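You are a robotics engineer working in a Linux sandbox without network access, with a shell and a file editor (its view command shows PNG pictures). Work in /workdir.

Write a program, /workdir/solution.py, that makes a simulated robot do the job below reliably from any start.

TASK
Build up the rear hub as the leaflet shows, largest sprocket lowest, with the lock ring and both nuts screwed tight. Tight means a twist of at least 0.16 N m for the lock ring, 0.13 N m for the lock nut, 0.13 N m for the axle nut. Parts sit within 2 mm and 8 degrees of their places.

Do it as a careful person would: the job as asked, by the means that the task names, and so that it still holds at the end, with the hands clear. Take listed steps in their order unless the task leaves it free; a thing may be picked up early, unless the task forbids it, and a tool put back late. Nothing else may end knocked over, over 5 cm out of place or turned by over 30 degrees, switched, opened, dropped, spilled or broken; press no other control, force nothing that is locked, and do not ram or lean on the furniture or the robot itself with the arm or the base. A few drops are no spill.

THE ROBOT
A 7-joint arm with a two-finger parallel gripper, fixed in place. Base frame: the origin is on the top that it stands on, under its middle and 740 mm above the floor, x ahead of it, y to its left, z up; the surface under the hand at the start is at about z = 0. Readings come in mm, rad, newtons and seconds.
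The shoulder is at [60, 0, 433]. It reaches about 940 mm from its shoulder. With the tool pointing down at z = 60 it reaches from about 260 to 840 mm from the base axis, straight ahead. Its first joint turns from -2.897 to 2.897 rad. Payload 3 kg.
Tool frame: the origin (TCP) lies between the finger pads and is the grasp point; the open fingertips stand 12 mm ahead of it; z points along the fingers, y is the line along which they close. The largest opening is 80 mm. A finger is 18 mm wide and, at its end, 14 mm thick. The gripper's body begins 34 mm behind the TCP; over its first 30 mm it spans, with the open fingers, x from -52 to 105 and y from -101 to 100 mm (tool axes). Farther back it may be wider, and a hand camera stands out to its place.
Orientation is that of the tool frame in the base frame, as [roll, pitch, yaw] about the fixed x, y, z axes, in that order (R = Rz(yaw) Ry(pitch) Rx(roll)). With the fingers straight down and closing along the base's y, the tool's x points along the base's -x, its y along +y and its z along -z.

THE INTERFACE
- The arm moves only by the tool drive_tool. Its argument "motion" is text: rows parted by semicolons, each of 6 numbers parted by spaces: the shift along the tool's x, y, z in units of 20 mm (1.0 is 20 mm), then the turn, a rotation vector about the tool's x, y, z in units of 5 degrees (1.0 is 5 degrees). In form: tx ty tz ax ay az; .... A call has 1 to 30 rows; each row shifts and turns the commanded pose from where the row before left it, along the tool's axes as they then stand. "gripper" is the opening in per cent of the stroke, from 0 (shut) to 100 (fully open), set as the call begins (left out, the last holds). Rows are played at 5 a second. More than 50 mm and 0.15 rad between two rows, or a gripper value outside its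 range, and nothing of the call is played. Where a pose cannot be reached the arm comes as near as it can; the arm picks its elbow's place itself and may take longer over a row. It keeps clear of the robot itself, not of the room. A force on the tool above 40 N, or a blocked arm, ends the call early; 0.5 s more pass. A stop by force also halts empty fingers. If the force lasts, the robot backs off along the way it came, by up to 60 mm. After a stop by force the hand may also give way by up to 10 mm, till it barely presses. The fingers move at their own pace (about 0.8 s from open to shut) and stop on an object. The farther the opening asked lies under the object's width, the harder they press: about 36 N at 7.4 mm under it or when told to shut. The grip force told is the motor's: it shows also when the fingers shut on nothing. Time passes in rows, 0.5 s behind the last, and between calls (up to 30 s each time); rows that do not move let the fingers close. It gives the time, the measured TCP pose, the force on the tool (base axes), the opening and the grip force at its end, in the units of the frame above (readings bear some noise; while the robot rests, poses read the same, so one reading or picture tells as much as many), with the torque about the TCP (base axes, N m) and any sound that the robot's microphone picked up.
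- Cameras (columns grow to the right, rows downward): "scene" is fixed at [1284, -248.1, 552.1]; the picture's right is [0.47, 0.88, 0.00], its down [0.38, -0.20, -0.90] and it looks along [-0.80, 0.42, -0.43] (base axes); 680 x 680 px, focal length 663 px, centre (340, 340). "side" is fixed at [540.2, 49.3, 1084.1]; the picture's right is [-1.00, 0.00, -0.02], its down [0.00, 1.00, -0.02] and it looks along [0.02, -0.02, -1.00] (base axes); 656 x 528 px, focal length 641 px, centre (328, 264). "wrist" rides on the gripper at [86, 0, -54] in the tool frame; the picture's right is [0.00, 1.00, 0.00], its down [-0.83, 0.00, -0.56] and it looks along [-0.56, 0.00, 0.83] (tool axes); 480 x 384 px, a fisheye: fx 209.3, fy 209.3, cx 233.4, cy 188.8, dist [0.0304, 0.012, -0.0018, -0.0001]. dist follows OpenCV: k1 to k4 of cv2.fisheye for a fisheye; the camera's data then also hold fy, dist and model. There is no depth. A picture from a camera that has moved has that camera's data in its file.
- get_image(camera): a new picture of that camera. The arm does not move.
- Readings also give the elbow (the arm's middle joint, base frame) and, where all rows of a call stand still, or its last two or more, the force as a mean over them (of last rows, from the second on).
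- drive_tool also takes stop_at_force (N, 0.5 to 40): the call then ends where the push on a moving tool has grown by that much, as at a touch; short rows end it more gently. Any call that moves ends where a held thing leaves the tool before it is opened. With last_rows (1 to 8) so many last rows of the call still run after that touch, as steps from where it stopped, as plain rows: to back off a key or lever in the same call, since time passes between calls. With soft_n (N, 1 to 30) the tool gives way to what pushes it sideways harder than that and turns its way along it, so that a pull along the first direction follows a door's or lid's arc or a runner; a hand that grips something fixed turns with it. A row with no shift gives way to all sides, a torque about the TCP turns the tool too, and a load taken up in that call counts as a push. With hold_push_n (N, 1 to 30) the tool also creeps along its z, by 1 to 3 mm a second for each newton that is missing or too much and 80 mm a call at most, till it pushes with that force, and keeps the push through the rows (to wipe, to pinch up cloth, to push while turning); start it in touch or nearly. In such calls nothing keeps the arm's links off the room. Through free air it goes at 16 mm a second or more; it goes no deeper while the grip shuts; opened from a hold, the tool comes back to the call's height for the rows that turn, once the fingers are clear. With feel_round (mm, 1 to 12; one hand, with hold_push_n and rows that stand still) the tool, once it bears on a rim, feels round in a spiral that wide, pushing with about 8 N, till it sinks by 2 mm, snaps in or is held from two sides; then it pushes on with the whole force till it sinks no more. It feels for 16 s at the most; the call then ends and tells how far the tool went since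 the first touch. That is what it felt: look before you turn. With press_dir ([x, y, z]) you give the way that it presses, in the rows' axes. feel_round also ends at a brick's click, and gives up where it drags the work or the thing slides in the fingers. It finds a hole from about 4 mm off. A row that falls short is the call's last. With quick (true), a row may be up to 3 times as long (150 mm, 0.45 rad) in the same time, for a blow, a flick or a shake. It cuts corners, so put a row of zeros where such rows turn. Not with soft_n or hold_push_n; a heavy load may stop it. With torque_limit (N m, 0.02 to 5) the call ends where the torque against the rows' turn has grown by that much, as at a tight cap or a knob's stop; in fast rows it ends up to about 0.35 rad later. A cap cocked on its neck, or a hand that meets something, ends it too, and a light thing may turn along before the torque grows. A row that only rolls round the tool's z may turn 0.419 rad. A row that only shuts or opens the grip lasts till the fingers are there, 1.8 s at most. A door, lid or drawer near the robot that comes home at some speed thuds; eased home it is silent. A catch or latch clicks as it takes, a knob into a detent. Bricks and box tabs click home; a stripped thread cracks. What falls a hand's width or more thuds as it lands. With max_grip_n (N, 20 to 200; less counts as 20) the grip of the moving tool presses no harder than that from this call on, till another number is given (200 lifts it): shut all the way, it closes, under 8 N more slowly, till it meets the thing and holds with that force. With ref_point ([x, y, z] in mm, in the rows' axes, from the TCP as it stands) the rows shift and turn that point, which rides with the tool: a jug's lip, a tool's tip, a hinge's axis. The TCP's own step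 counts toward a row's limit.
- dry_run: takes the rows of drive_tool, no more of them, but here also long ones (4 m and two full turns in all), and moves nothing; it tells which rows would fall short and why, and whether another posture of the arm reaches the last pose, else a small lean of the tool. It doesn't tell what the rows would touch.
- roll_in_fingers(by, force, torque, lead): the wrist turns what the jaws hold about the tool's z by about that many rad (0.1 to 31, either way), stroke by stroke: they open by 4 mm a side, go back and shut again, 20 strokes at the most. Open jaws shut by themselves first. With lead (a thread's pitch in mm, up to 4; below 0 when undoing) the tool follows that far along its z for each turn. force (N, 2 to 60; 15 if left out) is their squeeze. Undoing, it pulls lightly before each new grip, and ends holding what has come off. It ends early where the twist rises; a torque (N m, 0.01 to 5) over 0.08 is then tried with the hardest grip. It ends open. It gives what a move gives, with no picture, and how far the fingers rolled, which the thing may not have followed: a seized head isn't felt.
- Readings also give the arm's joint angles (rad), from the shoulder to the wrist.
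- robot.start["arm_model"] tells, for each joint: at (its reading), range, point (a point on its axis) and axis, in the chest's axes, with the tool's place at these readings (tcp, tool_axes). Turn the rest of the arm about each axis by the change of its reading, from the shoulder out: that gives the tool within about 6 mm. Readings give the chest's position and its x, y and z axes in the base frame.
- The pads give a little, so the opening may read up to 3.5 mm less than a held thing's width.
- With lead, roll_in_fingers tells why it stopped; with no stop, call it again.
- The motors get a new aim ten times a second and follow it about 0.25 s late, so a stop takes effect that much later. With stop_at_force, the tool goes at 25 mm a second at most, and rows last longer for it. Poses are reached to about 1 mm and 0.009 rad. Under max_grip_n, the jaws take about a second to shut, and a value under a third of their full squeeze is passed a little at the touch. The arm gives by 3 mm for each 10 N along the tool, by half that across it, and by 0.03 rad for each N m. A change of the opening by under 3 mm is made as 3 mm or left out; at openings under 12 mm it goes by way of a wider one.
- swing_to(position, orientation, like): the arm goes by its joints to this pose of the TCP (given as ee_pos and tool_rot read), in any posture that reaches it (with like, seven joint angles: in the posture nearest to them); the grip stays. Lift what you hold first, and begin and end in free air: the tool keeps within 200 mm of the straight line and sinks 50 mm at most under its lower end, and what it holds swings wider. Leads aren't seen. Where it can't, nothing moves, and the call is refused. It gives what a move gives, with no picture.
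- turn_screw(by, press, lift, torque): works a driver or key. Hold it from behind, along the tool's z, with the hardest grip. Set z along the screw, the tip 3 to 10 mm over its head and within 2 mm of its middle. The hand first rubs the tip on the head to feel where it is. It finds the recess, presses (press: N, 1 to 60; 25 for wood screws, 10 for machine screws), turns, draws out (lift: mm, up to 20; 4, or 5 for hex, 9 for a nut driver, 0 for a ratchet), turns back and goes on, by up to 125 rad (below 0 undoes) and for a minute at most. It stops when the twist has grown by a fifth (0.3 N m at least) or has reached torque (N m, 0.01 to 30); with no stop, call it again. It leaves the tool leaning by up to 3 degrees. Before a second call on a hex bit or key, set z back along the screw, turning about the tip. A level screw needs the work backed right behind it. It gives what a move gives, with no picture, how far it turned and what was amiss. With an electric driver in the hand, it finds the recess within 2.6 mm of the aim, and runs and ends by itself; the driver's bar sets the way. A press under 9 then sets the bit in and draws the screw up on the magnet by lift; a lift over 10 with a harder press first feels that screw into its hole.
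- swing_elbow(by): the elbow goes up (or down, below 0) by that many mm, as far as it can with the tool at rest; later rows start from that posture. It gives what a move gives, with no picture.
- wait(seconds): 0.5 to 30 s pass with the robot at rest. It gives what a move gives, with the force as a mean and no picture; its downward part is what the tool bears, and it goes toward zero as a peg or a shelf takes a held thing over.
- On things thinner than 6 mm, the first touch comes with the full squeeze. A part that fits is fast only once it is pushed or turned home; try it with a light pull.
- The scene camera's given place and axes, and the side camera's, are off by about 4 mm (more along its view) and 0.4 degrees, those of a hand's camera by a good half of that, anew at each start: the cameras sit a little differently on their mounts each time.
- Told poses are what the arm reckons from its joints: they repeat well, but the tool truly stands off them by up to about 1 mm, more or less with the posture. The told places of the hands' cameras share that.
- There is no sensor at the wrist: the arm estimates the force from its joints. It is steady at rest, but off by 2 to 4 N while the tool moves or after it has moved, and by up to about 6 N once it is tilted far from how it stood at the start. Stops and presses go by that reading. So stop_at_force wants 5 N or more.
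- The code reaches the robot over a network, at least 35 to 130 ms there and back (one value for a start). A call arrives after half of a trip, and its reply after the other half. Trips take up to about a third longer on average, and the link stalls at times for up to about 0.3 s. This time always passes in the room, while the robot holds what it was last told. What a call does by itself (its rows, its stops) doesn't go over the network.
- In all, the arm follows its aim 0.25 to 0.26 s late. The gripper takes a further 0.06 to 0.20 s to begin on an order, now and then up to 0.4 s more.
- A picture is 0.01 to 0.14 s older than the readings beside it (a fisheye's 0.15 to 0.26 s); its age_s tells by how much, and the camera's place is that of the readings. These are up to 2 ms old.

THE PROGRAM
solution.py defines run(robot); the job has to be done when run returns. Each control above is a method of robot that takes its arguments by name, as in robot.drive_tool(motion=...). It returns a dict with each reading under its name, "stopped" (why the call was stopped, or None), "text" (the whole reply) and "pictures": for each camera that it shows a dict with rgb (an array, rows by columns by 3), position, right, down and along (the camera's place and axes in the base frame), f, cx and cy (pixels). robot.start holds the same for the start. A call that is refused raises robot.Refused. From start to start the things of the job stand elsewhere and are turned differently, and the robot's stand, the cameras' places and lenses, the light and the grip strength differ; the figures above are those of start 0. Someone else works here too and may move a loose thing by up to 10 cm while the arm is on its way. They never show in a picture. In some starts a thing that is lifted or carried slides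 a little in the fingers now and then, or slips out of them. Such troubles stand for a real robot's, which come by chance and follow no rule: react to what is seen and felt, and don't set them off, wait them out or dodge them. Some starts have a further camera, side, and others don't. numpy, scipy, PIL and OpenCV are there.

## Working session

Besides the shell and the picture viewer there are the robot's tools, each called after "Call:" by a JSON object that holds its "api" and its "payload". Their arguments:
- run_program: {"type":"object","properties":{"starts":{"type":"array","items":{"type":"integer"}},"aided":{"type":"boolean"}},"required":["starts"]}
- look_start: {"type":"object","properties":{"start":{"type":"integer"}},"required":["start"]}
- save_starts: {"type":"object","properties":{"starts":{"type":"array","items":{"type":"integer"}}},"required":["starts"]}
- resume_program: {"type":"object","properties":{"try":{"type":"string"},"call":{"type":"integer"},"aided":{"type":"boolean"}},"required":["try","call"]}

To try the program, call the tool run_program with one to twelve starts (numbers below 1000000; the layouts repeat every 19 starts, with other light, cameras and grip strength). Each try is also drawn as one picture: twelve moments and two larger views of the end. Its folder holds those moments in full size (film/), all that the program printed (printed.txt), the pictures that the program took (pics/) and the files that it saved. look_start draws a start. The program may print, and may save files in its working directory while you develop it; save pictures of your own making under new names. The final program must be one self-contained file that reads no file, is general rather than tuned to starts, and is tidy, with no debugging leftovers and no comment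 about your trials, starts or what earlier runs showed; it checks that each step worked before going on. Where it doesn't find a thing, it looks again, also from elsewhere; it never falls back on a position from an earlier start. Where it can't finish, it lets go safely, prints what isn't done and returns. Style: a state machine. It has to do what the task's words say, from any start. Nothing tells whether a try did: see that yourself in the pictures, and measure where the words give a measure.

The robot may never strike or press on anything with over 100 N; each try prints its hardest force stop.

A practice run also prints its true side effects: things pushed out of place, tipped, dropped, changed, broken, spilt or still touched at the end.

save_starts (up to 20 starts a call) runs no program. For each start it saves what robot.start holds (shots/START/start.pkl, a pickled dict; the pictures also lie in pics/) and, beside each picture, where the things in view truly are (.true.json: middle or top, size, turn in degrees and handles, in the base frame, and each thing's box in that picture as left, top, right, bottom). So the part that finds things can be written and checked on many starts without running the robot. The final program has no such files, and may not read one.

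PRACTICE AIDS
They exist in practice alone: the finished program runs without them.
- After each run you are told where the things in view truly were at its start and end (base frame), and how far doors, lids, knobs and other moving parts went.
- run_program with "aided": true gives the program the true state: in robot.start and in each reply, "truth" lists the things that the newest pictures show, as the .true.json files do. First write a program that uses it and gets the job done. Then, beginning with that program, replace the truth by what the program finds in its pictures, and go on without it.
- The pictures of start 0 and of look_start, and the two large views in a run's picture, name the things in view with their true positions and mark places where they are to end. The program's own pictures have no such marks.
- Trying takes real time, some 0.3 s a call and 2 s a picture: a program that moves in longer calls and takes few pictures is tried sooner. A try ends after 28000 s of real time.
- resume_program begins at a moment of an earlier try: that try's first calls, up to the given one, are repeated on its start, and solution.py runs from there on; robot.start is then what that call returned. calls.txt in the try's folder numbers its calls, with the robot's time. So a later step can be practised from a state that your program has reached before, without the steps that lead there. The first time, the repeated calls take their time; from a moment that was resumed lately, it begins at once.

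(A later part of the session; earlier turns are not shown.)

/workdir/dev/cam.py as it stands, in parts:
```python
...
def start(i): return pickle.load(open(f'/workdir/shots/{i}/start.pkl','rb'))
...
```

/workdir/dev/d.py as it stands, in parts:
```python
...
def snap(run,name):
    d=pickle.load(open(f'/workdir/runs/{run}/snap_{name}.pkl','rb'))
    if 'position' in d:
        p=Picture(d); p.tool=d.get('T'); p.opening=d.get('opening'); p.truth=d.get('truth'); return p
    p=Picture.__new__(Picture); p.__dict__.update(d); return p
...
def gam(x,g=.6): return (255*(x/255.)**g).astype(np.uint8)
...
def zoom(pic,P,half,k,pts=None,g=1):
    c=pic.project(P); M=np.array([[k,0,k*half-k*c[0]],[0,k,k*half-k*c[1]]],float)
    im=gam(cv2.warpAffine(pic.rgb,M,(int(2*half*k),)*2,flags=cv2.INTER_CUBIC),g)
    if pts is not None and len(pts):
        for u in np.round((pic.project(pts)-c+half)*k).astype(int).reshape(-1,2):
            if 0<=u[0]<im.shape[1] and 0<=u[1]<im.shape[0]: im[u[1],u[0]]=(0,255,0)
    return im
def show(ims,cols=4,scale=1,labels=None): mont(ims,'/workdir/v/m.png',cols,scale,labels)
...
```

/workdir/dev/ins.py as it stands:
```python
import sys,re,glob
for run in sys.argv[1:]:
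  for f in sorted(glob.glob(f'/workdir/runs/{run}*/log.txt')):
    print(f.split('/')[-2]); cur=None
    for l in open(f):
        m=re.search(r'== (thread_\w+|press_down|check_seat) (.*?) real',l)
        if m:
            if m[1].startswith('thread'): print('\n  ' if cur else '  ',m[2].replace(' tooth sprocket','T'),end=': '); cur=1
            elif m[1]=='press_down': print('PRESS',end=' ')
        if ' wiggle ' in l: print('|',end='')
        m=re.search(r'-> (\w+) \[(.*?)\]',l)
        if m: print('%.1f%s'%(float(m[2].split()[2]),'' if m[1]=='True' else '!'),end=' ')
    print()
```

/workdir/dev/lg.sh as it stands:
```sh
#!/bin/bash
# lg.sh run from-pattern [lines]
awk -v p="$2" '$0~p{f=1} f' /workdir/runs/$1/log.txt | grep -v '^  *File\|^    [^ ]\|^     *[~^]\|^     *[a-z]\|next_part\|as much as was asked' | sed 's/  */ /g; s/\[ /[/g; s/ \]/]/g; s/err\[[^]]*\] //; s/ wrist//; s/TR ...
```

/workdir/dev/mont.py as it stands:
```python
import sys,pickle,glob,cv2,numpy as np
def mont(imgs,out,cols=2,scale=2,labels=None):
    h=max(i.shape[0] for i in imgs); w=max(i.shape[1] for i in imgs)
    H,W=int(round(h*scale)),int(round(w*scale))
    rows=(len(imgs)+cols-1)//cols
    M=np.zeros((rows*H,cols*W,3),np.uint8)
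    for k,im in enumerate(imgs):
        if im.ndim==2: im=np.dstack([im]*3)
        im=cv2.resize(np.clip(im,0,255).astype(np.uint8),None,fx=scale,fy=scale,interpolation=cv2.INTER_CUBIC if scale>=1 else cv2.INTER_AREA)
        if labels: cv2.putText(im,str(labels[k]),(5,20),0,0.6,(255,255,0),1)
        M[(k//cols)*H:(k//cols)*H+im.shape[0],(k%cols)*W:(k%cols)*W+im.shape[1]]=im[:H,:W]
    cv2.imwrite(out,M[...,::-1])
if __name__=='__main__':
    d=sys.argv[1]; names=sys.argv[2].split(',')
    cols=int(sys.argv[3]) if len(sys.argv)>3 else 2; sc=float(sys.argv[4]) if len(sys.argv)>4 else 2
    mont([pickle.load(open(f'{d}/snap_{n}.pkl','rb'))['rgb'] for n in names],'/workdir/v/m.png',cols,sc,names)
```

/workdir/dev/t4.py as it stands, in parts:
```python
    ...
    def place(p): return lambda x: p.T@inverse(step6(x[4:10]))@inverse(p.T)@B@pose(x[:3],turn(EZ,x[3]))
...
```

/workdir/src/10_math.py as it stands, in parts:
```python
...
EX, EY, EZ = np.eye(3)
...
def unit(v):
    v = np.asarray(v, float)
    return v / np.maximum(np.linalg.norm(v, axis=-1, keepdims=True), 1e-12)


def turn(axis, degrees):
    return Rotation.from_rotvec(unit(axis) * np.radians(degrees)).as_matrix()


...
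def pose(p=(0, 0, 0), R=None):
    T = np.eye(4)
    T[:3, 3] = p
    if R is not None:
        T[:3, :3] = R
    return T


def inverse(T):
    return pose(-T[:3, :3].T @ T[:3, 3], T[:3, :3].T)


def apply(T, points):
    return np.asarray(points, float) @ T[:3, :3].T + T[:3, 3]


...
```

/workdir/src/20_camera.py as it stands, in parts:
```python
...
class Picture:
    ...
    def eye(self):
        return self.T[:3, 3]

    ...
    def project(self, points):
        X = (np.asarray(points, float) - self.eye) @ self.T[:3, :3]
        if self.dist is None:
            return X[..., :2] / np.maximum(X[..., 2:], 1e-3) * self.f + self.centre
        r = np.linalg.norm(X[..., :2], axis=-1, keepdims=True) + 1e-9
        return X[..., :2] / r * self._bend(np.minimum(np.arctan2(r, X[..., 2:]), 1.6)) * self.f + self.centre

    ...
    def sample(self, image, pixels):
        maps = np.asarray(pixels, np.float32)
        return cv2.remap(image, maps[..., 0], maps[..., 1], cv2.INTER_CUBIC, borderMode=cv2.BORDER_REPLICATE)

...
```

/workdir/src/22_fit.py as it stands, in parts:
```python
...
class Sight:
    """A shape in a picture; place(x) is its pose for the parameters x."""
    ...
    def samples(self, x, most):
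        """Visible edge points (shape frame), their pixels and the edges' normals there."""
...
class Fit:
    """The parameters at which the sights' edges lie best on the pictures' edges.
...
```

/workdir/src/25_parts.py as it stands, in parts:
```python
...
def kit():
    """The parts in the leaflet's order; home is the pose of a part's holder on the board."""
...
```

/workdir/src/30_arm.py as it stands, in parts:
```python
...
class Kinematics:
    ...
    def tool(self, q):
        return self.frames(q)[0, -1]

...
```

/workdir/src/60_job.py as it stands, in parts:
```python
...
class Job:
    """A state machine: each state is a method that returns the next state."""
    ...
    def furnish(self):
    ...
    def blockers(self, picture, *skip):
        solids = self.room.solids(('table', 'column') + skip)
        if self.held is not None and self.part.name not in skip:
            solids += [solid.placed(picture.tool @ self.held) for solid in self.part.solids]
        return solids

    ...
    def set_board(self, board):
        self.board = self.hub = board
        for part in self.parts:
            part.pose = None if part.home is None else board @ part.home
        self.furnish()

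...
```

Call:
{"api": "run_program", "payload": {"starts": [1,4,6,11,14,17], "aided": true}}

```text
start 1: the program ran to its end; ended at 623 s after 449 calls; force stops 0; side effects: none; picture: runs/013_start1/film.png
truly, at the start (base frame, mm): spoke guard middle [345.0, 170.0, 71.0], turned 0.0 degrees; twenty-eight tooth sprocket middle [315.0, 120.0, 67.0], turned 0.0 degrees; sprocket spacer middle [630.0, 153.0, 27.0], turned 0.0 degrees; twenty-four tooth sprocket middle [380.0, 73.0, 59.0], turned 0.0 degrees; sprocket spacer middle [705.0, 153.0, 27.0], turned 0.0 degrees; twenty-one tooth sprocket middle [295.0, 33.0, 53.0], turned 0.0 degrees; sprocket spacer middle [780.0, 153.0, 27.0], turned 0.0 degrees; eighteen tooth sprocket middle [390.0, -3.0, 47.0], turned 0.0 degrees; sprocket spacer middle [630.0, 78.0, 27.0], turned 0.0 degrees; sixteen tooth sprocket middle [295.0, -35.0, 43.0], turned 0.0 degrees; sprocket spacer middle [705.0, 78.0, 27.0], turned 0.0 degrees; fourteen tooth sprocket middle [390.0, -70.0, 39.0], turned 0.0 degrees; sprocket spacer middle [780.0, 78.0, 27.0], turned 0.0 degrees; twelve tooth sprocket middle [305.0, -85.0, 35.0], turned 0.0 degrees; dust seal middle [688.0, 15.0, 13.0], turned -174.0 degrees; axle sleeve middle [775.0, 0.0, 15.0], turned 0.0 degrees
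truly, at the end (base frame, mm): spoke guard middle [520.0, 74.0, 128.0], turned 42.0 degrees; twenty-eight tooth sprocket middle [520.0, 75.0, 130.0], turned 81.0 degrees; sprocket spacer middle [520.0, 75.0, 132.0], turned 1.0 degrees; twenty-four tooth sprocket middle [520.0, 75.0, 135.0], turned 81.0 degrees; sprocket spacer middle [519.0, 74.0, 137.0], turned -2.0 degrees; twenty-one tooth sprocket middle [519.0, 74.0, 140.0], turned 80.0 degrees; sprocket spacer middle [519.0, 74.0, 142.0], turned 0.0 degrees; eighteen tooth sprocket middle [520.0, 75.0, 145.0], turned 40.0 degrees; sprocket spacer middle [519.0, 75.0, 147.0], turned 0.0 degrees; sixteen tooth sprocket middle [520.0, 74.0, 150.0], turned 160.0 degrees; sprocket spacer middle [520.0, 74.0, 152.0], turned 0.0 degrees; fourteen tooth sprocket middle [519.0, 74.0, 154.0], turned 39.0 degrees; sprocket spacer middle [519.0, 74.0, 157.0], turned 1.0 degrees; twelve tooth sprocket middle [519.0, 74.0, 159.0], turned 39.0 degrees; dust seal middle [688.0, 14.0, 13.0], turned -174.0 degrees; axle sleeve middle [775.0, -1.0, 15.0], turned 0.0 degrees
stack 14 real 1277

start 4: the program ran to its end; ended at 375 s after 236 calls; force stops 0; side effects: hub cog21 is still touched; picture: runs/013_start4/film.png
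truly, at the start (base frame, mm): spoke guard middle [378.0, -619.0, 71.0], turned 135.0 degrees; twenty-eight tooth sprocket middle [435.0, -605.0, 67.0], turned 135.0 degrees; sprocket spacer middle [189.0, -405.0, 27.0], turned 135.0 degrees; twenty-four tooth sprocket middle [422.0, -525.0, 59.0], turned 135.0 degrees; sprocket spacer middle [136.0, -352.0, 27.0], turned 135.0 degrees; twenty-one tooth sprocket middle [511.0, -557.0, 53.0], turned 135.0 degrees; sprocket spacer middle [83.0, -299.0, 27.0], turned 135.0 degrees; eighteen tooth sprocket middle [469.0, -465.0, 47.0], turned 135.0 degrees; sprocket spacer middle [242.0, -352.0, 27.0], turned 135.0 degrees; sixteen tooth sprocket middle [559.0, -509.0, 43.0], turned 135.0 degrees; sprocket spacer middle [189.0, -299.0, 27.0], turned 135.0 degrees; fourteen tooth sprocket middle [516.0, -417.0, 39.0], turned 135.0 degrees; sprocket spacer middle [136.0, -246.0, 27.0], turned 135.0 degrees; twelve tooth sprocket middle [587.0, -467.0, 35.0], turned 135.0 degrees; dust seal middle [432.0, -279.0, 12.0], turned -26.0 degrees; axle sleeve middle [39.0, -293.0, 15.0], turned -175.0 degrees
truly, at the end (base frame, mm): spoke guard middle [322.0, -428.0, 128.0], turned -66.0 degrees; twenty-eight tooth sprocket middle [322.0, -428.0, 130.0], turned -66.0 degrees; sprocket spacer middle [322.0, -428.0, 132.0], turned 134.0 degrees; twenty-four tooth sprocket middle [322.0, -428.0, 135.0], turned -66.0 degrees; sprocket spacer middle [322.0, -428.0, 137.0], turned 134.0 degrees; twenty-one tooth sprocket middle [319.0, -431.0, 162.0], turned -66.0 degrees; sprocket spacer middle [83.0, -299.0, 27.0], turned 135.0 degrees; eighteen tooth sprocket middle [469.0, -465.0, 47.0], turned 135.0 degrees; sprocket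 spacer middle [242.0, -352.0, 27.0], turned 135.0 degrees; sixteen tooth sprocket middle [558.0, -509.0, 43.0], turned 135.0 degrees; sprocket spacer middle [189.0, -299.0, 27.0], turned 135.0 degrees; fourteen tooth sprocket middle [516.0, -417.0, 39.0], turned 135.0 degrees; sprocket spacer middle [136.0, -246.0, 27.0], turned 135.0 degrees; twelve tooth sprocket middle [587.0, -467.0, 35.0], turned 135.0 degrees; dust seal middle [432.0, -279.0, 11.0], turned -25.0 degrees; axle sleeve middle [39.0, -294.0, 15.0], turned -175.0 degrees
<run_path>.Trouble: the 21 tooth sprocket does not go on
stack 5 real 864

start 6: the program ran to its end; ended at 429 s after 282 calls; force stops 0; side effects: hub cog18 is still touched; picture: runs/013_start6/film.png
truly, at the start (base frame, mm): spoke guard middle [655.0, -220.0, 71.0], turned -180.0 degrees; twenty-eight tooth sprocket middle [685.0, -170.0, 67.0], turned -180.0 degrees; sprocket spacer middle [370.0, -203.0, 27.0], turned -180.0 degrees; twenty-four tooth sprocket middle [620.0, -123.0, 59.0], turned -180.0 degrees; sprocket spacer middle [295.0, -203.0, 27.0], turned -180.0 degrees; twenty-one tooth sprocket middle [705.0, -83.0, 53.0], turned -180.0 degrees; sprocket spacer middle [220.0, -203.0, 27.0], turned -180.0 degrees; eighteen tooth sprocket middle [610.0, -47.0, 47.0], turned -180.0 degrees; sprocket spacer middle [370.0, -128.0, 27.0], turned -180.0 degrees; sixteen tooth sprocket middle [705.0, -15.0, 43.0], turned 180.0 degrees; sprocket spacer middle [295.0, -128.0, 27.0], turned -180.0 degrees; fourteen tooth sprocket middle [610.0, 20.0, 39.0], turned -180.0 degrees; sprocket spacer middle [220.0, -128.0, 27.0], turned -180.0 degrees; twelve tooth sprocket middle [695.0, 35.0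, 35.0], turned -180.0 degrees; dust seal middle [403.0, 42.0, 13.0], turned 92.0 degrees; axle sleeve middle [168.0, -230.0, 8.0], turned -92.0 degrees
truly, at the end (base frame, mm): spoke guard middle [481.0, -125.0, 128.0], turned -23.0 degrees; twenty-eight tooth sprocket middle [481.0, -125.0, 130.0], turned -22.0 degrees; sprocket spacer middle [481.0, -125.0, 132.0], turned 178.0 degrees; twenty-four tooth sprocket middle [481.0, -125.0, 135.0], turned -21.0 degrees; sprocket spacer middle [481.0, -126.0, 137.0], turned 179.0 degrees; twenty-one tooth sprocket middle [481.0, -125.0, 140.0], turned -21.0 degrees; sprocket spacer middle [481.0, -125.0, 142.0], turned 176.0 degrees; eighteen tooth sprocket middle [481.0, -127.0, 223.0], turned -151.0 degrees; sprocket spacer middle [370.0, -128.0, 27.0], turned 180.0 degrees; sixteen tooth sprocket middle [705.0, -15.0, 43.0], turned 180.0 degrees; sprocket spacer middle [295.0, -128.0, 27.0], turned 180.0 degrees; fourteen tooth sprocket middle [610.0, 20.0, 39.0], turned 180.0 degrees; sprocket spacer middle [220.0, -128.0, 27.0], turned 180.0 degrees; twelve tooth sprocket middle [695.0, 35.0, 35.0], turned 180.0 degrees; dust seal middle [403.0, 42.0, 13.0], turned 92.0 degrees; axle sleeve middle [168.0, -230.0, 8.0], turned -92.0 degrees
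<run_path>.Trouble: the 18 tooth sprocket is not in the hand
stack 7 real 779

start 11: the program ran to its end; ended at 607 s after 371 calls; force stops 0; side effects: hub base is still touched; hub spacer3 is still touched; picture: runs/013_start11/film.png
truly, at the start (base frame, mm): spoke guard middle [654.0, 343.0, 71.0], turned -135.0 degrees; twenty-eight tooth sprocket middle [640.0, 399.0, 67.0], turned -135.0 degrees; sprocket spacer middle [441.0, 153.0, 27.0], turned -135.0 degrees; twenty-four tooth sprocket middle [561.0, 387.0, 59.0], turned -135.0 degrees; sprocket spacer middle [388.0, 100.0, 27.0], turned -135.0 degrees; twenty-one tooth sprocket middle [593.0, 475.0, 53.0], turned -135.0 degrees; sprocket spacer middle [334.0, 47.0, 27.0], turned -135.0 degrees; eighteen tooth sprocket middle [500.0, 433.0, 47.0], turned -135.0 degrees; sprocket spacer middle [388.0, 206.0, 27.0], turned -135.0 degrees; sixteen tooth sprocket middle [545.0, 523.0, 43.0], turned -135.0 degrees; sprocket spacer middle [334.0, 153.0, 27.0], turned -135.0 degrees; fourteen tooth sprocket middle [453.0, 481.0, 39.0], turned -135.0 degrees; sprocket spacer middle [281.0, 100.0, 27.0], turned -135.0 degrees; twelve tooth sprocket middle [502.0, 551.0, 35.0], turned -135.0 degrees; dust seal middle [329.0, 233.0, 13.0], turned -48.0 degrees; axle sleeve middle [388.0, 399.0, 15.0], turned -125.0 degrees
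truly, at the end (base frame, mm): spoke guard middle [463.0, 287.0, 128.0], turned 26.0 degrees; twenty-eight tooth sprocket middle [464.0, 287.0, 130.0], turned 25.0 degrees; sprocket spacer middle [377.0, 425.0, 16.0], turned -143.0 degrees; twenty-four tooth sprocket middle [464.0, 287.0, 132.0], turned 25.0 degrees; sprocket spacer middle [464.0, 287.0, 134.0], turned -139.0 degrees; twenty-one tooth sprocket middle [464.0, 288.0, 137.0], turned 24.0 degrees; sprocket spacer middle [464.0, 287.0, 139.0], turned -136.0 degrees; eighteen tooth sprocket middle [464.0, 288.0, 142.0], turned -96.0 degrees; sprocket spacer middle [463.0, 291.0, 160.0], turned -138.0 degrees; sixteen tooth sprocket middle [545.0, 524.0, 43.0], turned -135.0 degrees; sprocket spacer middle [335.0, 154.0, 27.0], turned -135.0 degrees; fourteen tooth sprocket middle [453.0, 481.0, 39.0], turned -135.0 degrees; sprocket spacer middle [282.0, 101.0, 27.0], turned -135.0 degrees; twelve tooth sprocket middle [502.0, 552.0, 35.0], turned -135.0 degrees; dust seal middle [329.0, 233.0, 13.0], turned -48.0 degrees; axle sleeve middle [388.0, 399.0, 15.0], turned -125.0 degrees
<run_path>.Trouble: the spacer 4 does not go on
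stack 8 real 1478

start 14: the program ran to its end; ended at 639 s after 440 calls; force stops 0; side effects: none; picture: runs/013_start14/film.png
truly, at the start (base frame, mm): spoke guard middle [345.0, 170.0, 71.0], turned 0.0 degrees; twenty-eight tooth sprocket middle [315.0, 120.0, 67.0], turned 0.0 degrees; sprocket spacer middle [630.0, 153.0, 27.0], turned 0.0 degrees; twenty-four tooth sprocket middle [380.0, 73.0, 59.0], turned 0.0 degrees; sprocket spacer middle [705.0, 153.0, 27.0], turned 0.0 degrees; twenty-one tooth sprocket middle [295.0, 33.0, 53.0], turned 0.0 degrees; sprocket spacer middle [780.0, 153.0, 27.0], turned 0.0 degrees; eighteen tooth sprocket middle [390.0, -3.0, 47.0], turned 0.0 degrees; sprocket spacer middle [630.0, 78.0, 27.0], turned 0.0 degrees; sixteen tooth sprocket middle [295.0, -35.0, 43.0], turned 0.0 degrees; sprocket spacer middle [705.0, 78.0, 27.0], turned 0.0 degrees; fourteen tooth sprocket middle [390.0, -70.0, 39.0], turned 0.0 degrees; sprocket spacer middle [780.0, 78.0, 27.0], turned 0.0 degrees; twelve tooth sprocket middle [305.0, -85.0, 35.0], turned 0.0 degrees; dust seal middle [705.0, 0.0, 13.0], turned 0.0 degrees; axle sleeve middle [733.0, 40.0, 15.0], turned -22.0 degrees
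truly, at the end (base frame, mm): spoke guard middle [519.0, 75.0, 128.0], turned 39.0 degrees; twenty-eight tooth sprocket middle [519.0, 76.0, 130.0], turned 79.0 degrees; sprocket spacer middle [519.0, 75.0, 132.0], turned 0.0 degrees; twenty-four tooth sprocket middle [519.0, 76.0, 135.0], turned 81.0 degrees; sprocket spacer middle [519.0, 76.0, 137.0], turned 0.0 degrees; twenty-one tooth sprocket middle [519.0, 76.0, 140.0], turned 81.0 degrees; sprocket spacer middle [519.0, 76.0, 142.0], turned 0.0 degrees; eighteen tooth sprocket middle [519.0, 76.0, 145.0], turned 40.0 degrees; sprocket spacer middle [518.0, 76.0, 147.0], turned 0.0 degrees; sixteen tooth sprocket middle [519.0, 76.0, 150.0], turned 160.0 degrees; sprocket spacer middle [518.0, 76.0, 152.0], turned 0.0 degrees; fourteen tooth sprocket middle [519.0, 76.0, 154.0], turned 39.0 degrees; sprocket spacer middle [518.0, 76.0, 157.0], turned 0.0 degrees; twelve tooth sprocket middle [518.0, 77.0, 161.0], turned 39.0 degrees; dust seal middle [704.0, 0.0, 13.0], turned 0.0 degrees; axle sleeve middle [732.0, 40.0, 15.0], turned -22.0 degrees
stack 14 real 1453

start 17: the program ran to its end; ended at 451 s after 289 calls; force stops 0; side effects: hub cog18 is still touched; picture: runs/013_start17/film.png
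truly, at the start (base frame, mm): spoke guard middle [30.0, 345.0, 71.0], turned 90.0 degrees; twenty-eight tooth sprocket middle [80.0, 315.0, 67.0], turned 90.0 degrees; sprocket spacer middle [47.0, 630.0, 27.0], turned 90.0 degrees; twenty-four tooth sprocket middle [127.0, 380.0, 59.0], turned 90.0 degrees; sprocket spacer middle [47.0, 705.0, 27.0], turned 90.0 degrees; twenty-one tooth sprocket middle [167.0, 295.0, 53.0], turned 90.0 degrees; sprocket spacer middle [47.0, 780.0, 27.0], turned 90.0 degrees; eighteen tooth sprocket middle [203.0, 390.0, 47.0], turned 90.0 degrees; sprocket spacer middle [122.0, 630.0, 27.0], turned 90.0 degrees; sixteen tooth sprocket middle [235.0, 295.0, 43.0], turned 90.0 degrees; sprocket spacer middle [122.0, 705.0, 27.0], turned 90.0 degrees; fourteen tooth sprocket middle [270.0, 390.0, 39.0], turned 90.0 degrees; sprocket spacer middle [122.0, 780.0, 27.0], turned 90.0 degrees; twelve tooth sprocket middle [285.0, 305.0, 35.0], turned 90.0 degrees; dust seal middle [200.0, 705.0, 13.0], turned 90.0 degrees; axle sleeve middle [269.0, 556.0, 15.0], turned -170.0 degrees
truly, at the end (base frame, mm): spoke guard middle [126.0, 520.0, 128.0], turned 131.0 degrees; twenty-eight tooth sprocket middle [126.0, 520.0, 130.0], turned 172.0 degrees; sprocket spacer middle [126.0, 520.0, 132.0], turned 90.0 degrees; twenty-four tooth sprocket middle [126.0, 520.0, 135.0], turned -108.0 degrees; sprocket spacer middle [126.0, 520.0, 137.0], turned 88.0 degrees; twenty-one tooth sprocket middle [126.0, 520.0, 140.0], turned 171.0 degrees; sprocket spacer middle [126.0, 520.0, 142.0], turned 92.0 degrees; eighteen tooth sprocket middle [126.0, 522.0, 162.0], turned 130.0 degrees; sprocket spacer middle [122.0, 630.0, 27.0], turned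 90.0 degrees; sixteen tooth sprocket middle [235.0, 295.0, 43.0], turned 90.0 degrees; sprocket spacer middle [122.0, 705.0, 27.0], turned 90.0 degrees; fourteen tooth sprocket middle [270.0, 390.0, 39.0], turned 90.0 degrees; sprocket spacer middle [122.0, 780.0, 27.0], turned 90.0 degrees; twelve tooth sprocket middle [285.0, 305.0, 35.0], turned 90.0 degrees; dust seal middle [200.0, 705.0, 13.0], turned 90.0 degrees; axle sleeve middle [269.0, 556.0, 15.0], turned -170.0 degrees
<run_path>.Trouble: the 18 tooth sprocket does not go on
stack 7 real 1043
```

```bash
cd /workdir; python dev/ins.py 013 | tr '\n' ' ' | sed 's/013_/\n013_/g; s/  */ /g; s/spacer /s/g; s/spoke guard/G/g'; echo; dev/lg.sh 013_start11 "take_spacer spacer 1" 26
```

```text
013_start1 G: 156.2 |149.0! 28T: 158.1 |149.3! s1: 140.7! PRESS PRESS 24T: 161.1 |155.5 s2: 144.6! 21T: 160.8 |156.1! s3: 148.7 18T: 150.3 s4: 155.3! 16T: 153.7 s5: 159.0 |156.0! 14T: 156.0! s6: 160.0! 12T: 161.6 |160.1! 
013_start11 G: 149.5! 28T: 149.7! s1: 159.6 |156.1 |155.9 |155.6 |155.6 |155.7 |155.4 |155.3 PRESS PRESS PRESS 24T: 153.1! s2: 155.9 |155.5 |155.5 |155.5 |155.4 |155.5 |155.6 |155.6 PRESS 21T: 155.1! s3: 159.3 |156.7 |155.6 |155.5 |155.5 |155.3 |155.2 |155.1 PRESS 18T: 153.6 s4: 161.2 |157.1! |157.1! |157.0! |157.0! |157.0! |156.8! |156.7! 
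013_start14 G: 159.4 |150.1! 28T: 150.2! s1: 140.6 24T: 161.7 |161.7 |161.6 |161.1 |161.1 |158.8 |154.9! s2: 161.6 |145.7! 21T: 160.7 |154.8! s3: 150.8! 18T: 161.2 |153.6! s4: 156.2! 16T: 160.8 |150.7! s5: 157.5! 14T: 161.1 |157.2! s6: 159.6! 12T: 161.1! 
013_start17 G: 149.6! 28T: 161.4 |149.4! s1: 139.7! 24T: 161.6 |161.5 |161.6 |161.3 |159.9 |158.6! s2: 144.0! 21T: 161.2 |156.1! s3: 148.8! 18T: 160.9 |161.0 |161.1 |161.0 |160.9 |160.9 |160.9 |160.9 
013_start4 G: 148.7! 28T: 161.5 |159.0 |150.2! s1: 140.5! 24T: 161.5 |161.6 |161.5 |160.4 |154.3! s2: 144.2! 21T: 161.3 |161.4 |161.4 |161.6 |161.4 |161.4 |161.6 |161.6 
013_start6 G: 148.9! 28T: 161.7 |149.8! s1: 139.6! 24T: 160.3 |154.2! s2: 144.3 21T: 161.6 |161.0 |158.7 |156.6! s3: 149.4! 18T: 
 97.3 c68 == take_spacer spacer 1
 113.2 c77 pic 18 T-g [2.66 -1.09 0.48] z 27 yaw -135 (guess -135.4) tilt 0 
 113.2 c77 spacer 1 x[0.03 0.98 -0.94 -0.03 -0.18 -0.] score 0.86 sup 273 #13
 114.9 c78 settle [0.23 0.34 0.] 0.27 
 116.2 c79 settle [-0.27 -0.76 0.3] 0.29 
 117.6 c80 settle [-0.07 0.64 -0.3] 0.29 
 119.0 c81 settle [0.13 0.24 0.1] 0.54 
 120.7 c82 gripped 40.00 25.60 [-3.22 0.19 5.03] 
 121.9 c83 == thread_ring spacer 1
 132.2 c90 pic 19 T-g [0.96 0.57 1.] z 223 yaw -136 (guess -136.2) tilt 0 
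 133.5 c92 pic 20 T-g [1.06 0.57 1.8] z 224 yaw -136 (guess -136.2) tilt 0 
 133.5 c92 held x[-0.2 1.83 0.1 -0.07 -1.29 0.] score 0.80 sup 596 #14
 133.5 c92 hub x[0.16 -0.5 0.24 0.] score 0.41 sup 162 #15
 133.5 c92 hub x[0.16 -0.52 0.24 -0.01] score 0.41 sup 162 #16
 136.3 c94 pic 21 T-g [-0.51 1.32 1.3] z 170 yaw -136 (guess -136.1) tilt 2 
 136.3 c94 held x[0.14 0.12 0.44 -1. 2.45 0.] score 0.80 sup 304 #17
 136.3 c94 hub x[0.23 -0.03 0.54 0.] score 0.39 sup 232 #18
 136.3 c94 hub x[0.24 -0.04 0.53 -0.] score 0.39 sup 232 #19
 138.9 c95 settle [0.02 0. 0.15] 0.30 
 140.7 c96 -> True [0.13 0.31 159.55] low 141.40 [0.1, -1.1, 0.3] 
 145.3 c97 wiggle [0.42 0.08 159.55] [-0.1, -1.4, 4.0] 40.00 
 146.9 c98 -> True [0.42 1.36 156.14] low 141.40 [-1.0, -2.4, 2.5] 
 151.6 c99 wiggle [0.61 1.44 155.85] [-0.1, -1.0, 4.5] 40.00 
 152.7 c100 -> True [0.54 1.37 155.86] low 141.40 [0.7, -0.5, 2.3] 
 157.3 c101 wiggle [0.58 1.2 155.93] [1.6, -0.9, 2.5] 40.00 
 158.6 c102 -> True [0.58 1.36 155.64] low 141.40 [1.9, -0.9, 0.5] 
```

```bash
cd /workdir; dev/lg.sh 013_start11 "c110 " 42 170 | grep -v 'hub x\|settle\|wiggle'; python - <<'P'
exec(open('dev/d.py').read())
r='013_start11'
ims=[]
for n in (21,22,23,24,25,26):
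    p=snap(r,n); ims.append(zoom(p,p.hub[:3,3]+158*EZ,65,2.4,g=.7))
show(ims,3)
P
```

```text
 181.6 c110 -> True [0.73 0.93 155.34] low 141.40 [1.6, 1.0, 1.5] 
 181.6 c111 pic 22 T-g [0.08 1.81 1.12] z 157 yaw -134 (guess -135.9) tilt 23 
 181.6 c111 held x[0.6 -0.83 -0.47 4.77 0.14 -0.] score 0.53 sup 82 #20
 184.5 c113 == check_seat spacer 1
 184.5 c114 pic 23 T-g [0.2 0.64 24.06] z 157 yaw -134 (guess -136.0) tilt 22 
 184.5 c114 seat x[0.13 -0.87 -0.84 14.26 5.96 -0.] score 0.85 sup 168 [0.25 0.26 0.49 0.57 0.68 0.72 0.83 0.85 0.85 0.49 0.48] #22
 184.5 c114 == press_down spacer 1
 199.9 c121 press False 0.64 
 201.4 c122 == check_seat spacer 1
 201.4 c123 pic 24 T-g [0.85 -0.97 32.12] z 188 yaw -129 (guess -135.3) tilt 23 
 201.4 c123 seat x[0.98 -0.85 2.25 -7.59 -1.74 0.] score 0.41 sup 95 [0.28 0.36 0.35 0.33 0.33 0.29 0.29 0.32 0.4 0.41 0.4] #25
 201.4 c123 == press_down spacer 1
 203.4 c125 drive_tool ['heard: thud'] 
 210.1 c127 press False 1.65 
 211.1 c128 == check_seat spacer 1
 211.1 c129 pic 25 T-g [-72.89 -79.51 -135.15] z 27 yaw -135 (guess -135.9) tilt 0 
 211.1 c129 seat x[0.32 0.09 0.15 0.75 -1.48 0.] score 0.23 sup 41 [0.21 0.18 0.17 0.17 0.14 0.14 0.2 0.23 0.22 0.18 0.15] #28
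 211.1 c129 == press_down spacer 1
 222.2 c133 press False 3.21 
 223.2 c134 == check_seat spacer 1
 223.2 c135 pic 26 T-g [-73.94 -79.15 -126.89] z 27 yaw -135 (guess -136.0) tilt 0 
 223.2 c135 seat x[-0.04 0.2 -0.34 -0.05 0. 0.] score 0.24 sup 19 [0.24 0.23 0.21 0.22 0.2 0.19 0.2 0.23 0.21 0.18 0.13] #31
 223.2 c135 == pinch_plate 24 tooth sprocket
 228.9 c138 pic 27 T-g [0.92 0.36 -0.27] z 59 yaw -135 (guess -135.4) tilt 90 
 230.4 c140 pic 28 T-g [0.92 0.36 -0.27] z 59 yaw -135 (guess -135.4) tilt 90 
 230.4 c140 24 tooth sprocket x[-0.08 -1.02 0.71 -0.07 -0.03 0.14] score 0.38 sup 419 #32
 238.5 c146 gripped 1.60 26.10 [0.13 0.98 44.45] 
 240.1 c147 == thread_plate 24 tooth sprocket
 248.7 c153 pic 29 T-g [0.27 0.11 0.34] z 223 yaw 24 (guess 23.8) tilt 0 
 250.0 c155 pic 30 T-g [0.36 0.14 1.11] z 224 yaw 24 (guess 24.0) tilt 0 
```

View /workdir/v/m.png

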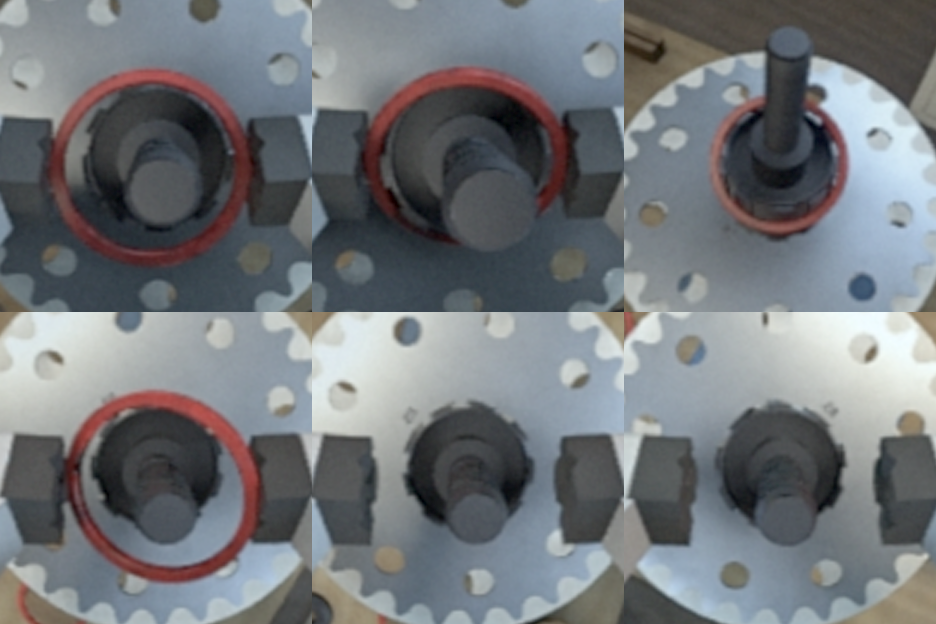

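```bash
cd /workdir; dev/lg.sh 013_start4 "pinch_plate 21" 26 | grep -v 'wiggle\|settle'; dev/lg.sh 013_start17 "take_cog 18" 28 | grep -v 'wiggle\|settle'; dev/lg.sh 013_start6 "take_cog 18" 14 | grep -v 'wiggle\|settle'; python - <<'P'
exec(open('dev/d.py').read())
import re
ims=[]
for r in ('013_start17','013_start6'):
    n=max(int(re.findall(r'snap_(\d+)',f)[0]) for f in glob.glob(f'runs/{r}/snap_*'))
    p=snap(r,n-1); ims.append(zoom(p,(p.tool@p.held)[:3,3],105,2.4,g=.7))
show(ims,2)
P
```

```text
 286.0 c191 == pinch_plate 21 tooth sprocket
 292.2 c195 pic 36 T-g [-0.24 0.86 -0.24] z 53 yaw 135 (guess 135.2) tilt 90 
 293.6 c197 pic 37 T-g [-0.24 0.86 -0.24] z 53 yaw 135 (guess 135.2) tilt 90 
 293.6 c197 21 tooth sprocket x[-0.31 -0.31 -1.04 0.09 -0.15 -0.05] score 0.46 sup 499 #38
 301.6 c203 gripped 1.50 32.10 [-0.29 -0.13 41.9] 
 303.2 c204 == thread_plate 21 tooth sprocket
 314.7 c212 pic 38 T-g [-2.87 -1.09 -0.75] z 222 yaw -67 (guess -66.7) tilt 0 
 316.0 c214 pic 39 T-g [-3.47 -0.69 -0.45] z 222 yaw -67 (guess -66.7) tilt 0 
 316.0 c214 hub x[-0.34 -0.26 0.74 0.21] score 0.61 sup 367 #39
 318.1 c216 pic 40 T-g [-2.97 -0.99 -0.35] z 169 yaw -67 (guess -66.7) tilt 0 
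 318.1 c216 hub x[-0. -0.07 0.7 0.07] score 0.57 sup 581 #40
 324.3 c220 -> True [0.16 0.02 161.3] low 155.40 [-2.6, 0.9, 2.2] 
 331.6 c222 -> True [-0.38 0.52 161.37] low 155.40 [-0.1, 2.0, 2.6] 
 338.8 c224 -> True [-0.66 0.02 161.36] low 155.40 [-1.3, 0.5, 0.9] 
 345.9 c226 -> True [-0.61 -0.22 161.56] low 155.40 [0.0, 0.2, 2.4] 
 364.0 c248 == take_cog 18 tooth sprocket
 375.2 c255 pic 48 T-g [-1.61 -1.5 -0.14] z 47 yaw 90 (guess 90.4) tilt 90 
 375.2 c255 18 tooth sprocket x[-0.39 -0.04 -0.4 0.46 -0.29 0.21] score 0.44 sup 236 #53
 378.7 c257 gripped 75.10 32.90 [-2.64 0.19 3.5] 
 380.1 c258 == thread_ring 18 tooth sprocket
 389.4 c265 pic 49 T-g [0.06 0.12 -0.72] z 222 yaw 131 (guess 130.8) tilt 1 
 390.6 c267 pic 50 T-g [-0.44 0.32 -1.12] z 221 yaw 131 (guess 130.8) tilt 1 
 390.6 c267 held x[-0.95 0.19 -1.07 -0.38 0.63 0.48] score 0.58 sup 571 #54
 390.6 c267 hub x[0.44 -0.69 0.06 -0.] score 0.38 sup 65 #55
 390.6 c267 hub x[0.46 -0.72 0.03 -0.01] score 0.39 sup 65 #56
 393.5 c269 pic 51 T-g [-0.47 1.38 0.48] z 169 yaw 131 (guess 130.7) tilt 1 
 393.5 c269 held x[-0.01 -0.09 -0.36 -0.38 -0.59 0.08] score 0.57 sup 263 #57
 393.5 c269 hub x[-0.32 -0.2 0.4 -0.] score 0.37 sup 124 #58
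 393.5 c269 hub x[-0.33 -0.21 0.4 -0.02] score 0.37 sup 124 #59
 400.6 c273 -> True [-0.02 -0. 160.95] low 150.40 [-1.8, 0.9, 2.9] 
 407.8 c275 -> True [0.35 1.26 160.97] low 150.40 [-1.5, 0.3, 5.1] 
 415.0 c277 -> True [-0.16 0.09 161.06] low 150.40 [-1.9, 1.5, 3.4] 
 422.1 c279 -> True [0.24 0.96 160.97] low 150.40 [-0.9, 1.1, 4.6] 
 429.3 c281 -> True [0.26 0.76 160.87] low 150.40 [-2.2, 2.1, 4.5] 
 400.0 c261 == take_cog 18 tooth sprocket
 409.3 c267 pic 48 T-g [0.2 0.69 -0.19] z 47 yaw 180 (guess 180.0) tilt 90 
 409.3 c267 18 tooth sprocket x[-0.67 -0.45 -0.12 0.26 -0.06 0.08] score 0.43 sup 228 #53
 414.5 c270 gripped 75.20 37.20 [-2.98 0.18 3.81] 
 415.9 c271 == thread_ring 18 tooth sprocket
 426.5 c278 pic 49 T-g [-0.37 -0.95 0.71] z 223 yaw -151 (guess -141.7) tilt 1 
 427.8 c280 pic 50 T-g [0.13 -0.55 0.71] z 223 yaw -151 (guess -141.7) tilt 1 
 427.8 c280 held x[0.6 -1.06 -0.08 1.53 1.53 2.44] score 0.13 sup 141 #54
 427.8 c280 Traceback (most recent call last):
<run_path>.Trouble: the 18 tooth sprocket is not in the hand
 
 427.8 c281 pic 51 T-g [0.13 -0.55 0.71] z 223 yaw -151 (guess -141.7) tilt 1 
```

View /workdir/v/m.png

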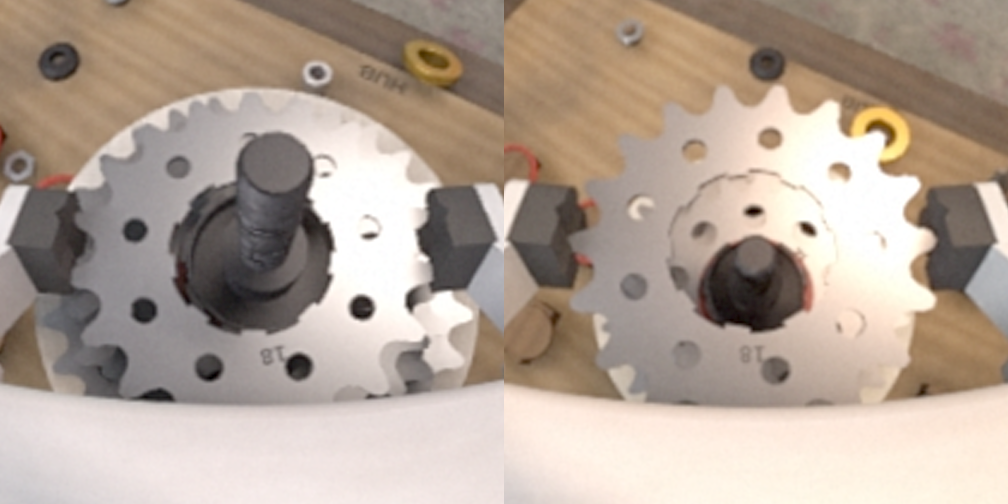

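```bash
cd /workdir; cat > dev/t13.py <<'P'
exec(open('/workdir/dev/d.py').read())
import re
parts={p.name:p for p in kit()}
def strip(p,part):
    """unrolled view along the plate's plane: rows = angle about the camera, columns = across"""
    C=inverse(p.tool)@p.T; eye=C[:3,3]
    pts=apply(p.held,part.shape.sharp[:,0]); ang=np.degrees(np.arctan2(eye[0]-pts[:,0],pts[:,2]-eye[2]))
    out=[]
    for a0 in (ang.min(),ang.max()):
        a=np.radians(a0+np.arange(-6,6,.1)); y=np.arange(-5,5,.2)
        P=np.stack(np.broadcast_arrays(eye[0]-120*np.sin(a)[:,None],y[None,:],eye[2]+120*np.cos(a)[:,None]),-1)
        im=gam(p.sample(p.rgb,p.project(apply(p.tool,P))),.7); im[60,:8]=(0,255,0); im[60,-8:]=(0,255,0); out.append(im)
    return np.vstack(out)
if __name__=='__main__':
  ims=[];lab=[]
  for r in sorted(glob.glob('/workdir/runs/013_*')):
    r=os.path.basename(r); seen={}
    for n in range(1,60):
        try: p=snap(r,n)
        except: break
        if p.held is not None and p.dist and parts[p.part].kind=='plate':
            seen[p.part]=seen.get(p.part,0)+1
            if seen[p.part]==2: ims.append(strip(p,parts[p.part])); lab.append(r[9:]+' '+p.part[:2])
            if r=='013_start4' and p.part[:2]=='21' and seen[p.part]==2:
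                t=[t for t in p.truth if 'twenty-one' in t['name']][0]; print(apply(inverse(p.tool),t['centre']),p.held[:3,3])
  show(ims,24,1.2,lab)
P
python dev/t13.py
```

```text
[-0.73 -1.65 44.75] [-0.29 -0.   41.9 ]
```

View /workdir/v/m.png

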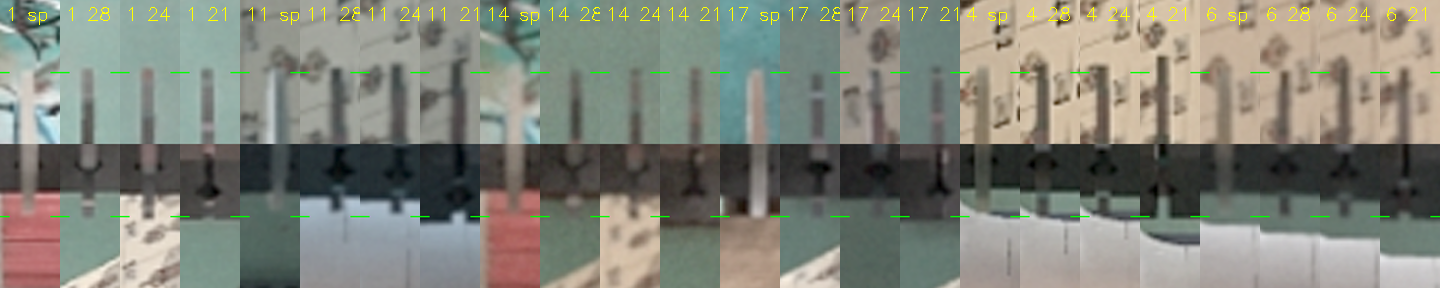

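```bash
cd /workdir; cat > dev/t14.py <<'P'
exec(open('/workdir/dev/d.py').read())
import cam
def note(*a): pass
def restore(r,p):
    class R: start=cam.start(int(r.split('start')[1]))
    j=Job(R); j.set_board(p.board); j.hub=p.hub; by={x.name:x for x in j.parts}
    for n,T in p.poses.items(): by[n].pose=T
    for n,ph in p.stack: by[n].phase=ph; j.stack.append(by[n])
    j.part=by.get(p.part); j.held=p.held; j.furnish(); return j
if __name__=='__main__':
  ims=[]
  for r in sorted(glob.glob('/workdir/runs/012_*')):
    r=os.path.basename(r)
    for n in range(2,60):
        try: p=snap(r,n)
        except: break
        if p.dist is None and p.held is not None and 'spacer' not in p.part and p.part[:2] in('sp','28','24','21'):
            w=snap(r,n-1); j=restore(r,p); part=j.part; p.tool=w.tool
            P=w.tool@j.held; hub=j.hub
            right,down=p.T[:3,0],p.T[:3,1]
            def cam_(x): return pose(right*x[0]+down*x[1])
            s=[Sight(p,j.hub_shape,lambda x:cam_(x)@hub,j.blockers(p,'hub','board'))]
            s+=[Sight(p,q.shape,lambda x,q=q:cam_(x)@q.pose,j.blockers(p,q.name)) for q in j.stack if q.kind!='spacer']
            s+=[Sight(p,part.shape,lambda x:cam_(x)@P,j.blockers(p,part.name))]
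            f0=Fit(s,(6,6),search=2000)
            s[-1]=Sight(p,part.shape,lambda x:cam_(x)@pose(w.tool[:3,0]*x[2]+w.tool[:3,2]*x[3]+EZ*x[5])@P@pose(R=turn(EZ,x[4])),j.blockers(p,part.name))
            f=Fit(s,(.7,.7,2,2,2 if part.teeth else .1,.3),x=np.r_[f0.x,0,0,0,0])
            print(r[4:],p.part[:2],f.x,f.error[2:5],'%.2f'%f.score,'view.z %.2f dist %.0f'%(unit((hub[:3,3]-p.eye)*(1,1,0))@w.tool[:3,2],np.linalg.norm(hub[:3,3]-p.eye)))
            if p.part[:2]=='24':
                pts=np.vstack([apply(q.place(f.x),q.samples(f.x,1500)[0]) for q in s]); ims+=[zoom(p,hub[:3,3]+130*EZ,60,2.5,None,.7),zoom(p,hub[:3,3]+130*EZ,60,2.5,pts,.7)]
  show(ims[::2]+ims[1::2],5)
P
python dev/t14.py
```

```text
start0 sp [ 5.1  -3.08 -0.54  0.1  -0.   -0.07] [0.44 0.54 0.1 ] 0.60 view.z -0.80 dist 995
start0 28 [ 6.19 -3.42  0.76 -2.1  -0.03  0.16] [0.32 0.64 0.29] 0.56 view.z -0.96 dist 997
start0 24 [ 5.84 -2.09  1.72 -4.35 -0.1   0.26] [0.28 0.67 0.35] 0.56 view.z -0.99 dist 996
start0 21 [ 5.78 -2.07  2.2  -3.71 -1.    0.23] [0.32 0.65 0.43] 0.53 view.z -0.96 dist 996
start10 sp [-3.85  4.68  0.15  0.71  0.01 -0.01] [0.94 0.25 0.1 ] 0.62 view.z 0.04 dist 934
start10 28 [-3.78  4.63 -0.45 -0.1   0.02 -0.04] [0.51 0.93 0.42] 0.50 view.z 0.90 dist 934
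start10 24 [-3.66  4.71  0.3  -0.39  0.38 -0.07] [0.5  0.93 0.51] 0.55 view.z 0.90 dist 934
start10 21 [-3.62  4.78 -0.3   0.3   0.24  0.02] [0.53 0.96 0.68] 0.51 view.z 0.90 dist 935
start17 sp [ 2.75 -4.47 -0.57  1.84 -0.   -0.12] [0.49 0.57 0.1 ] 0.58 view.z -0.77 dist 991
start17 28 [ 2.73 -3.07  0.16  0.76 -0.02  0.02] [0.38 0.68 0.29] 0.58 view.z -0.91 dist 992
start17 24 [ 2.21 -3.99 -4.12 -3.21 -0.18  0.32] [0.52 0.6  0.37] 0.53 view.z -0.77 dist 991
start4 sp [ 2.26  5.15  1.39 -0.12 -0.01 -0.15] [0.31 0.61 0.1 ] 0.61 view.z 0.90 dist 955
start4 28 [ 2.09  5.    1.51 -0.55  0.34 -0.12] [0.34 0.61 0.3 ] 0.55 view.z 0.91 dist 953
start4 24 [ 2.36  4.9   1.67 -0.46  0.36 -0.08] [0.35 0.63 0.38] 0.55 view.z 0.91 dist 953
start4 21 [ 2.27  4.89  1.89 -0.77  0.41 -0.09] [0.36 0.64 0.46] 0.55 view.z 0.90 dist 953
start6 sp [-0.28  1.37  0.73 -0.95 -0.   -0.08] [0.34 0.77 0.1 ] 0.60 view.z 0.93 dist 958
start6 28 [-0.13  1.55  0.62 -0.37  0.26 -0.04] [0.37 0.78 0.38] 0.49 view.z 0.94 dist 958
start6 24 [ 0.08  1.14  1.66 -1.08 -0.13 -0.1 ] [0.39 0.81 0.45] 0.51 view.z 0.94 dist 959
start6 21 [-0.24  1.02  1.13 -0.86  0.21 -0.07] [0.41 0.79 0.59] 0.46 view.z 0.94 dist 959
```

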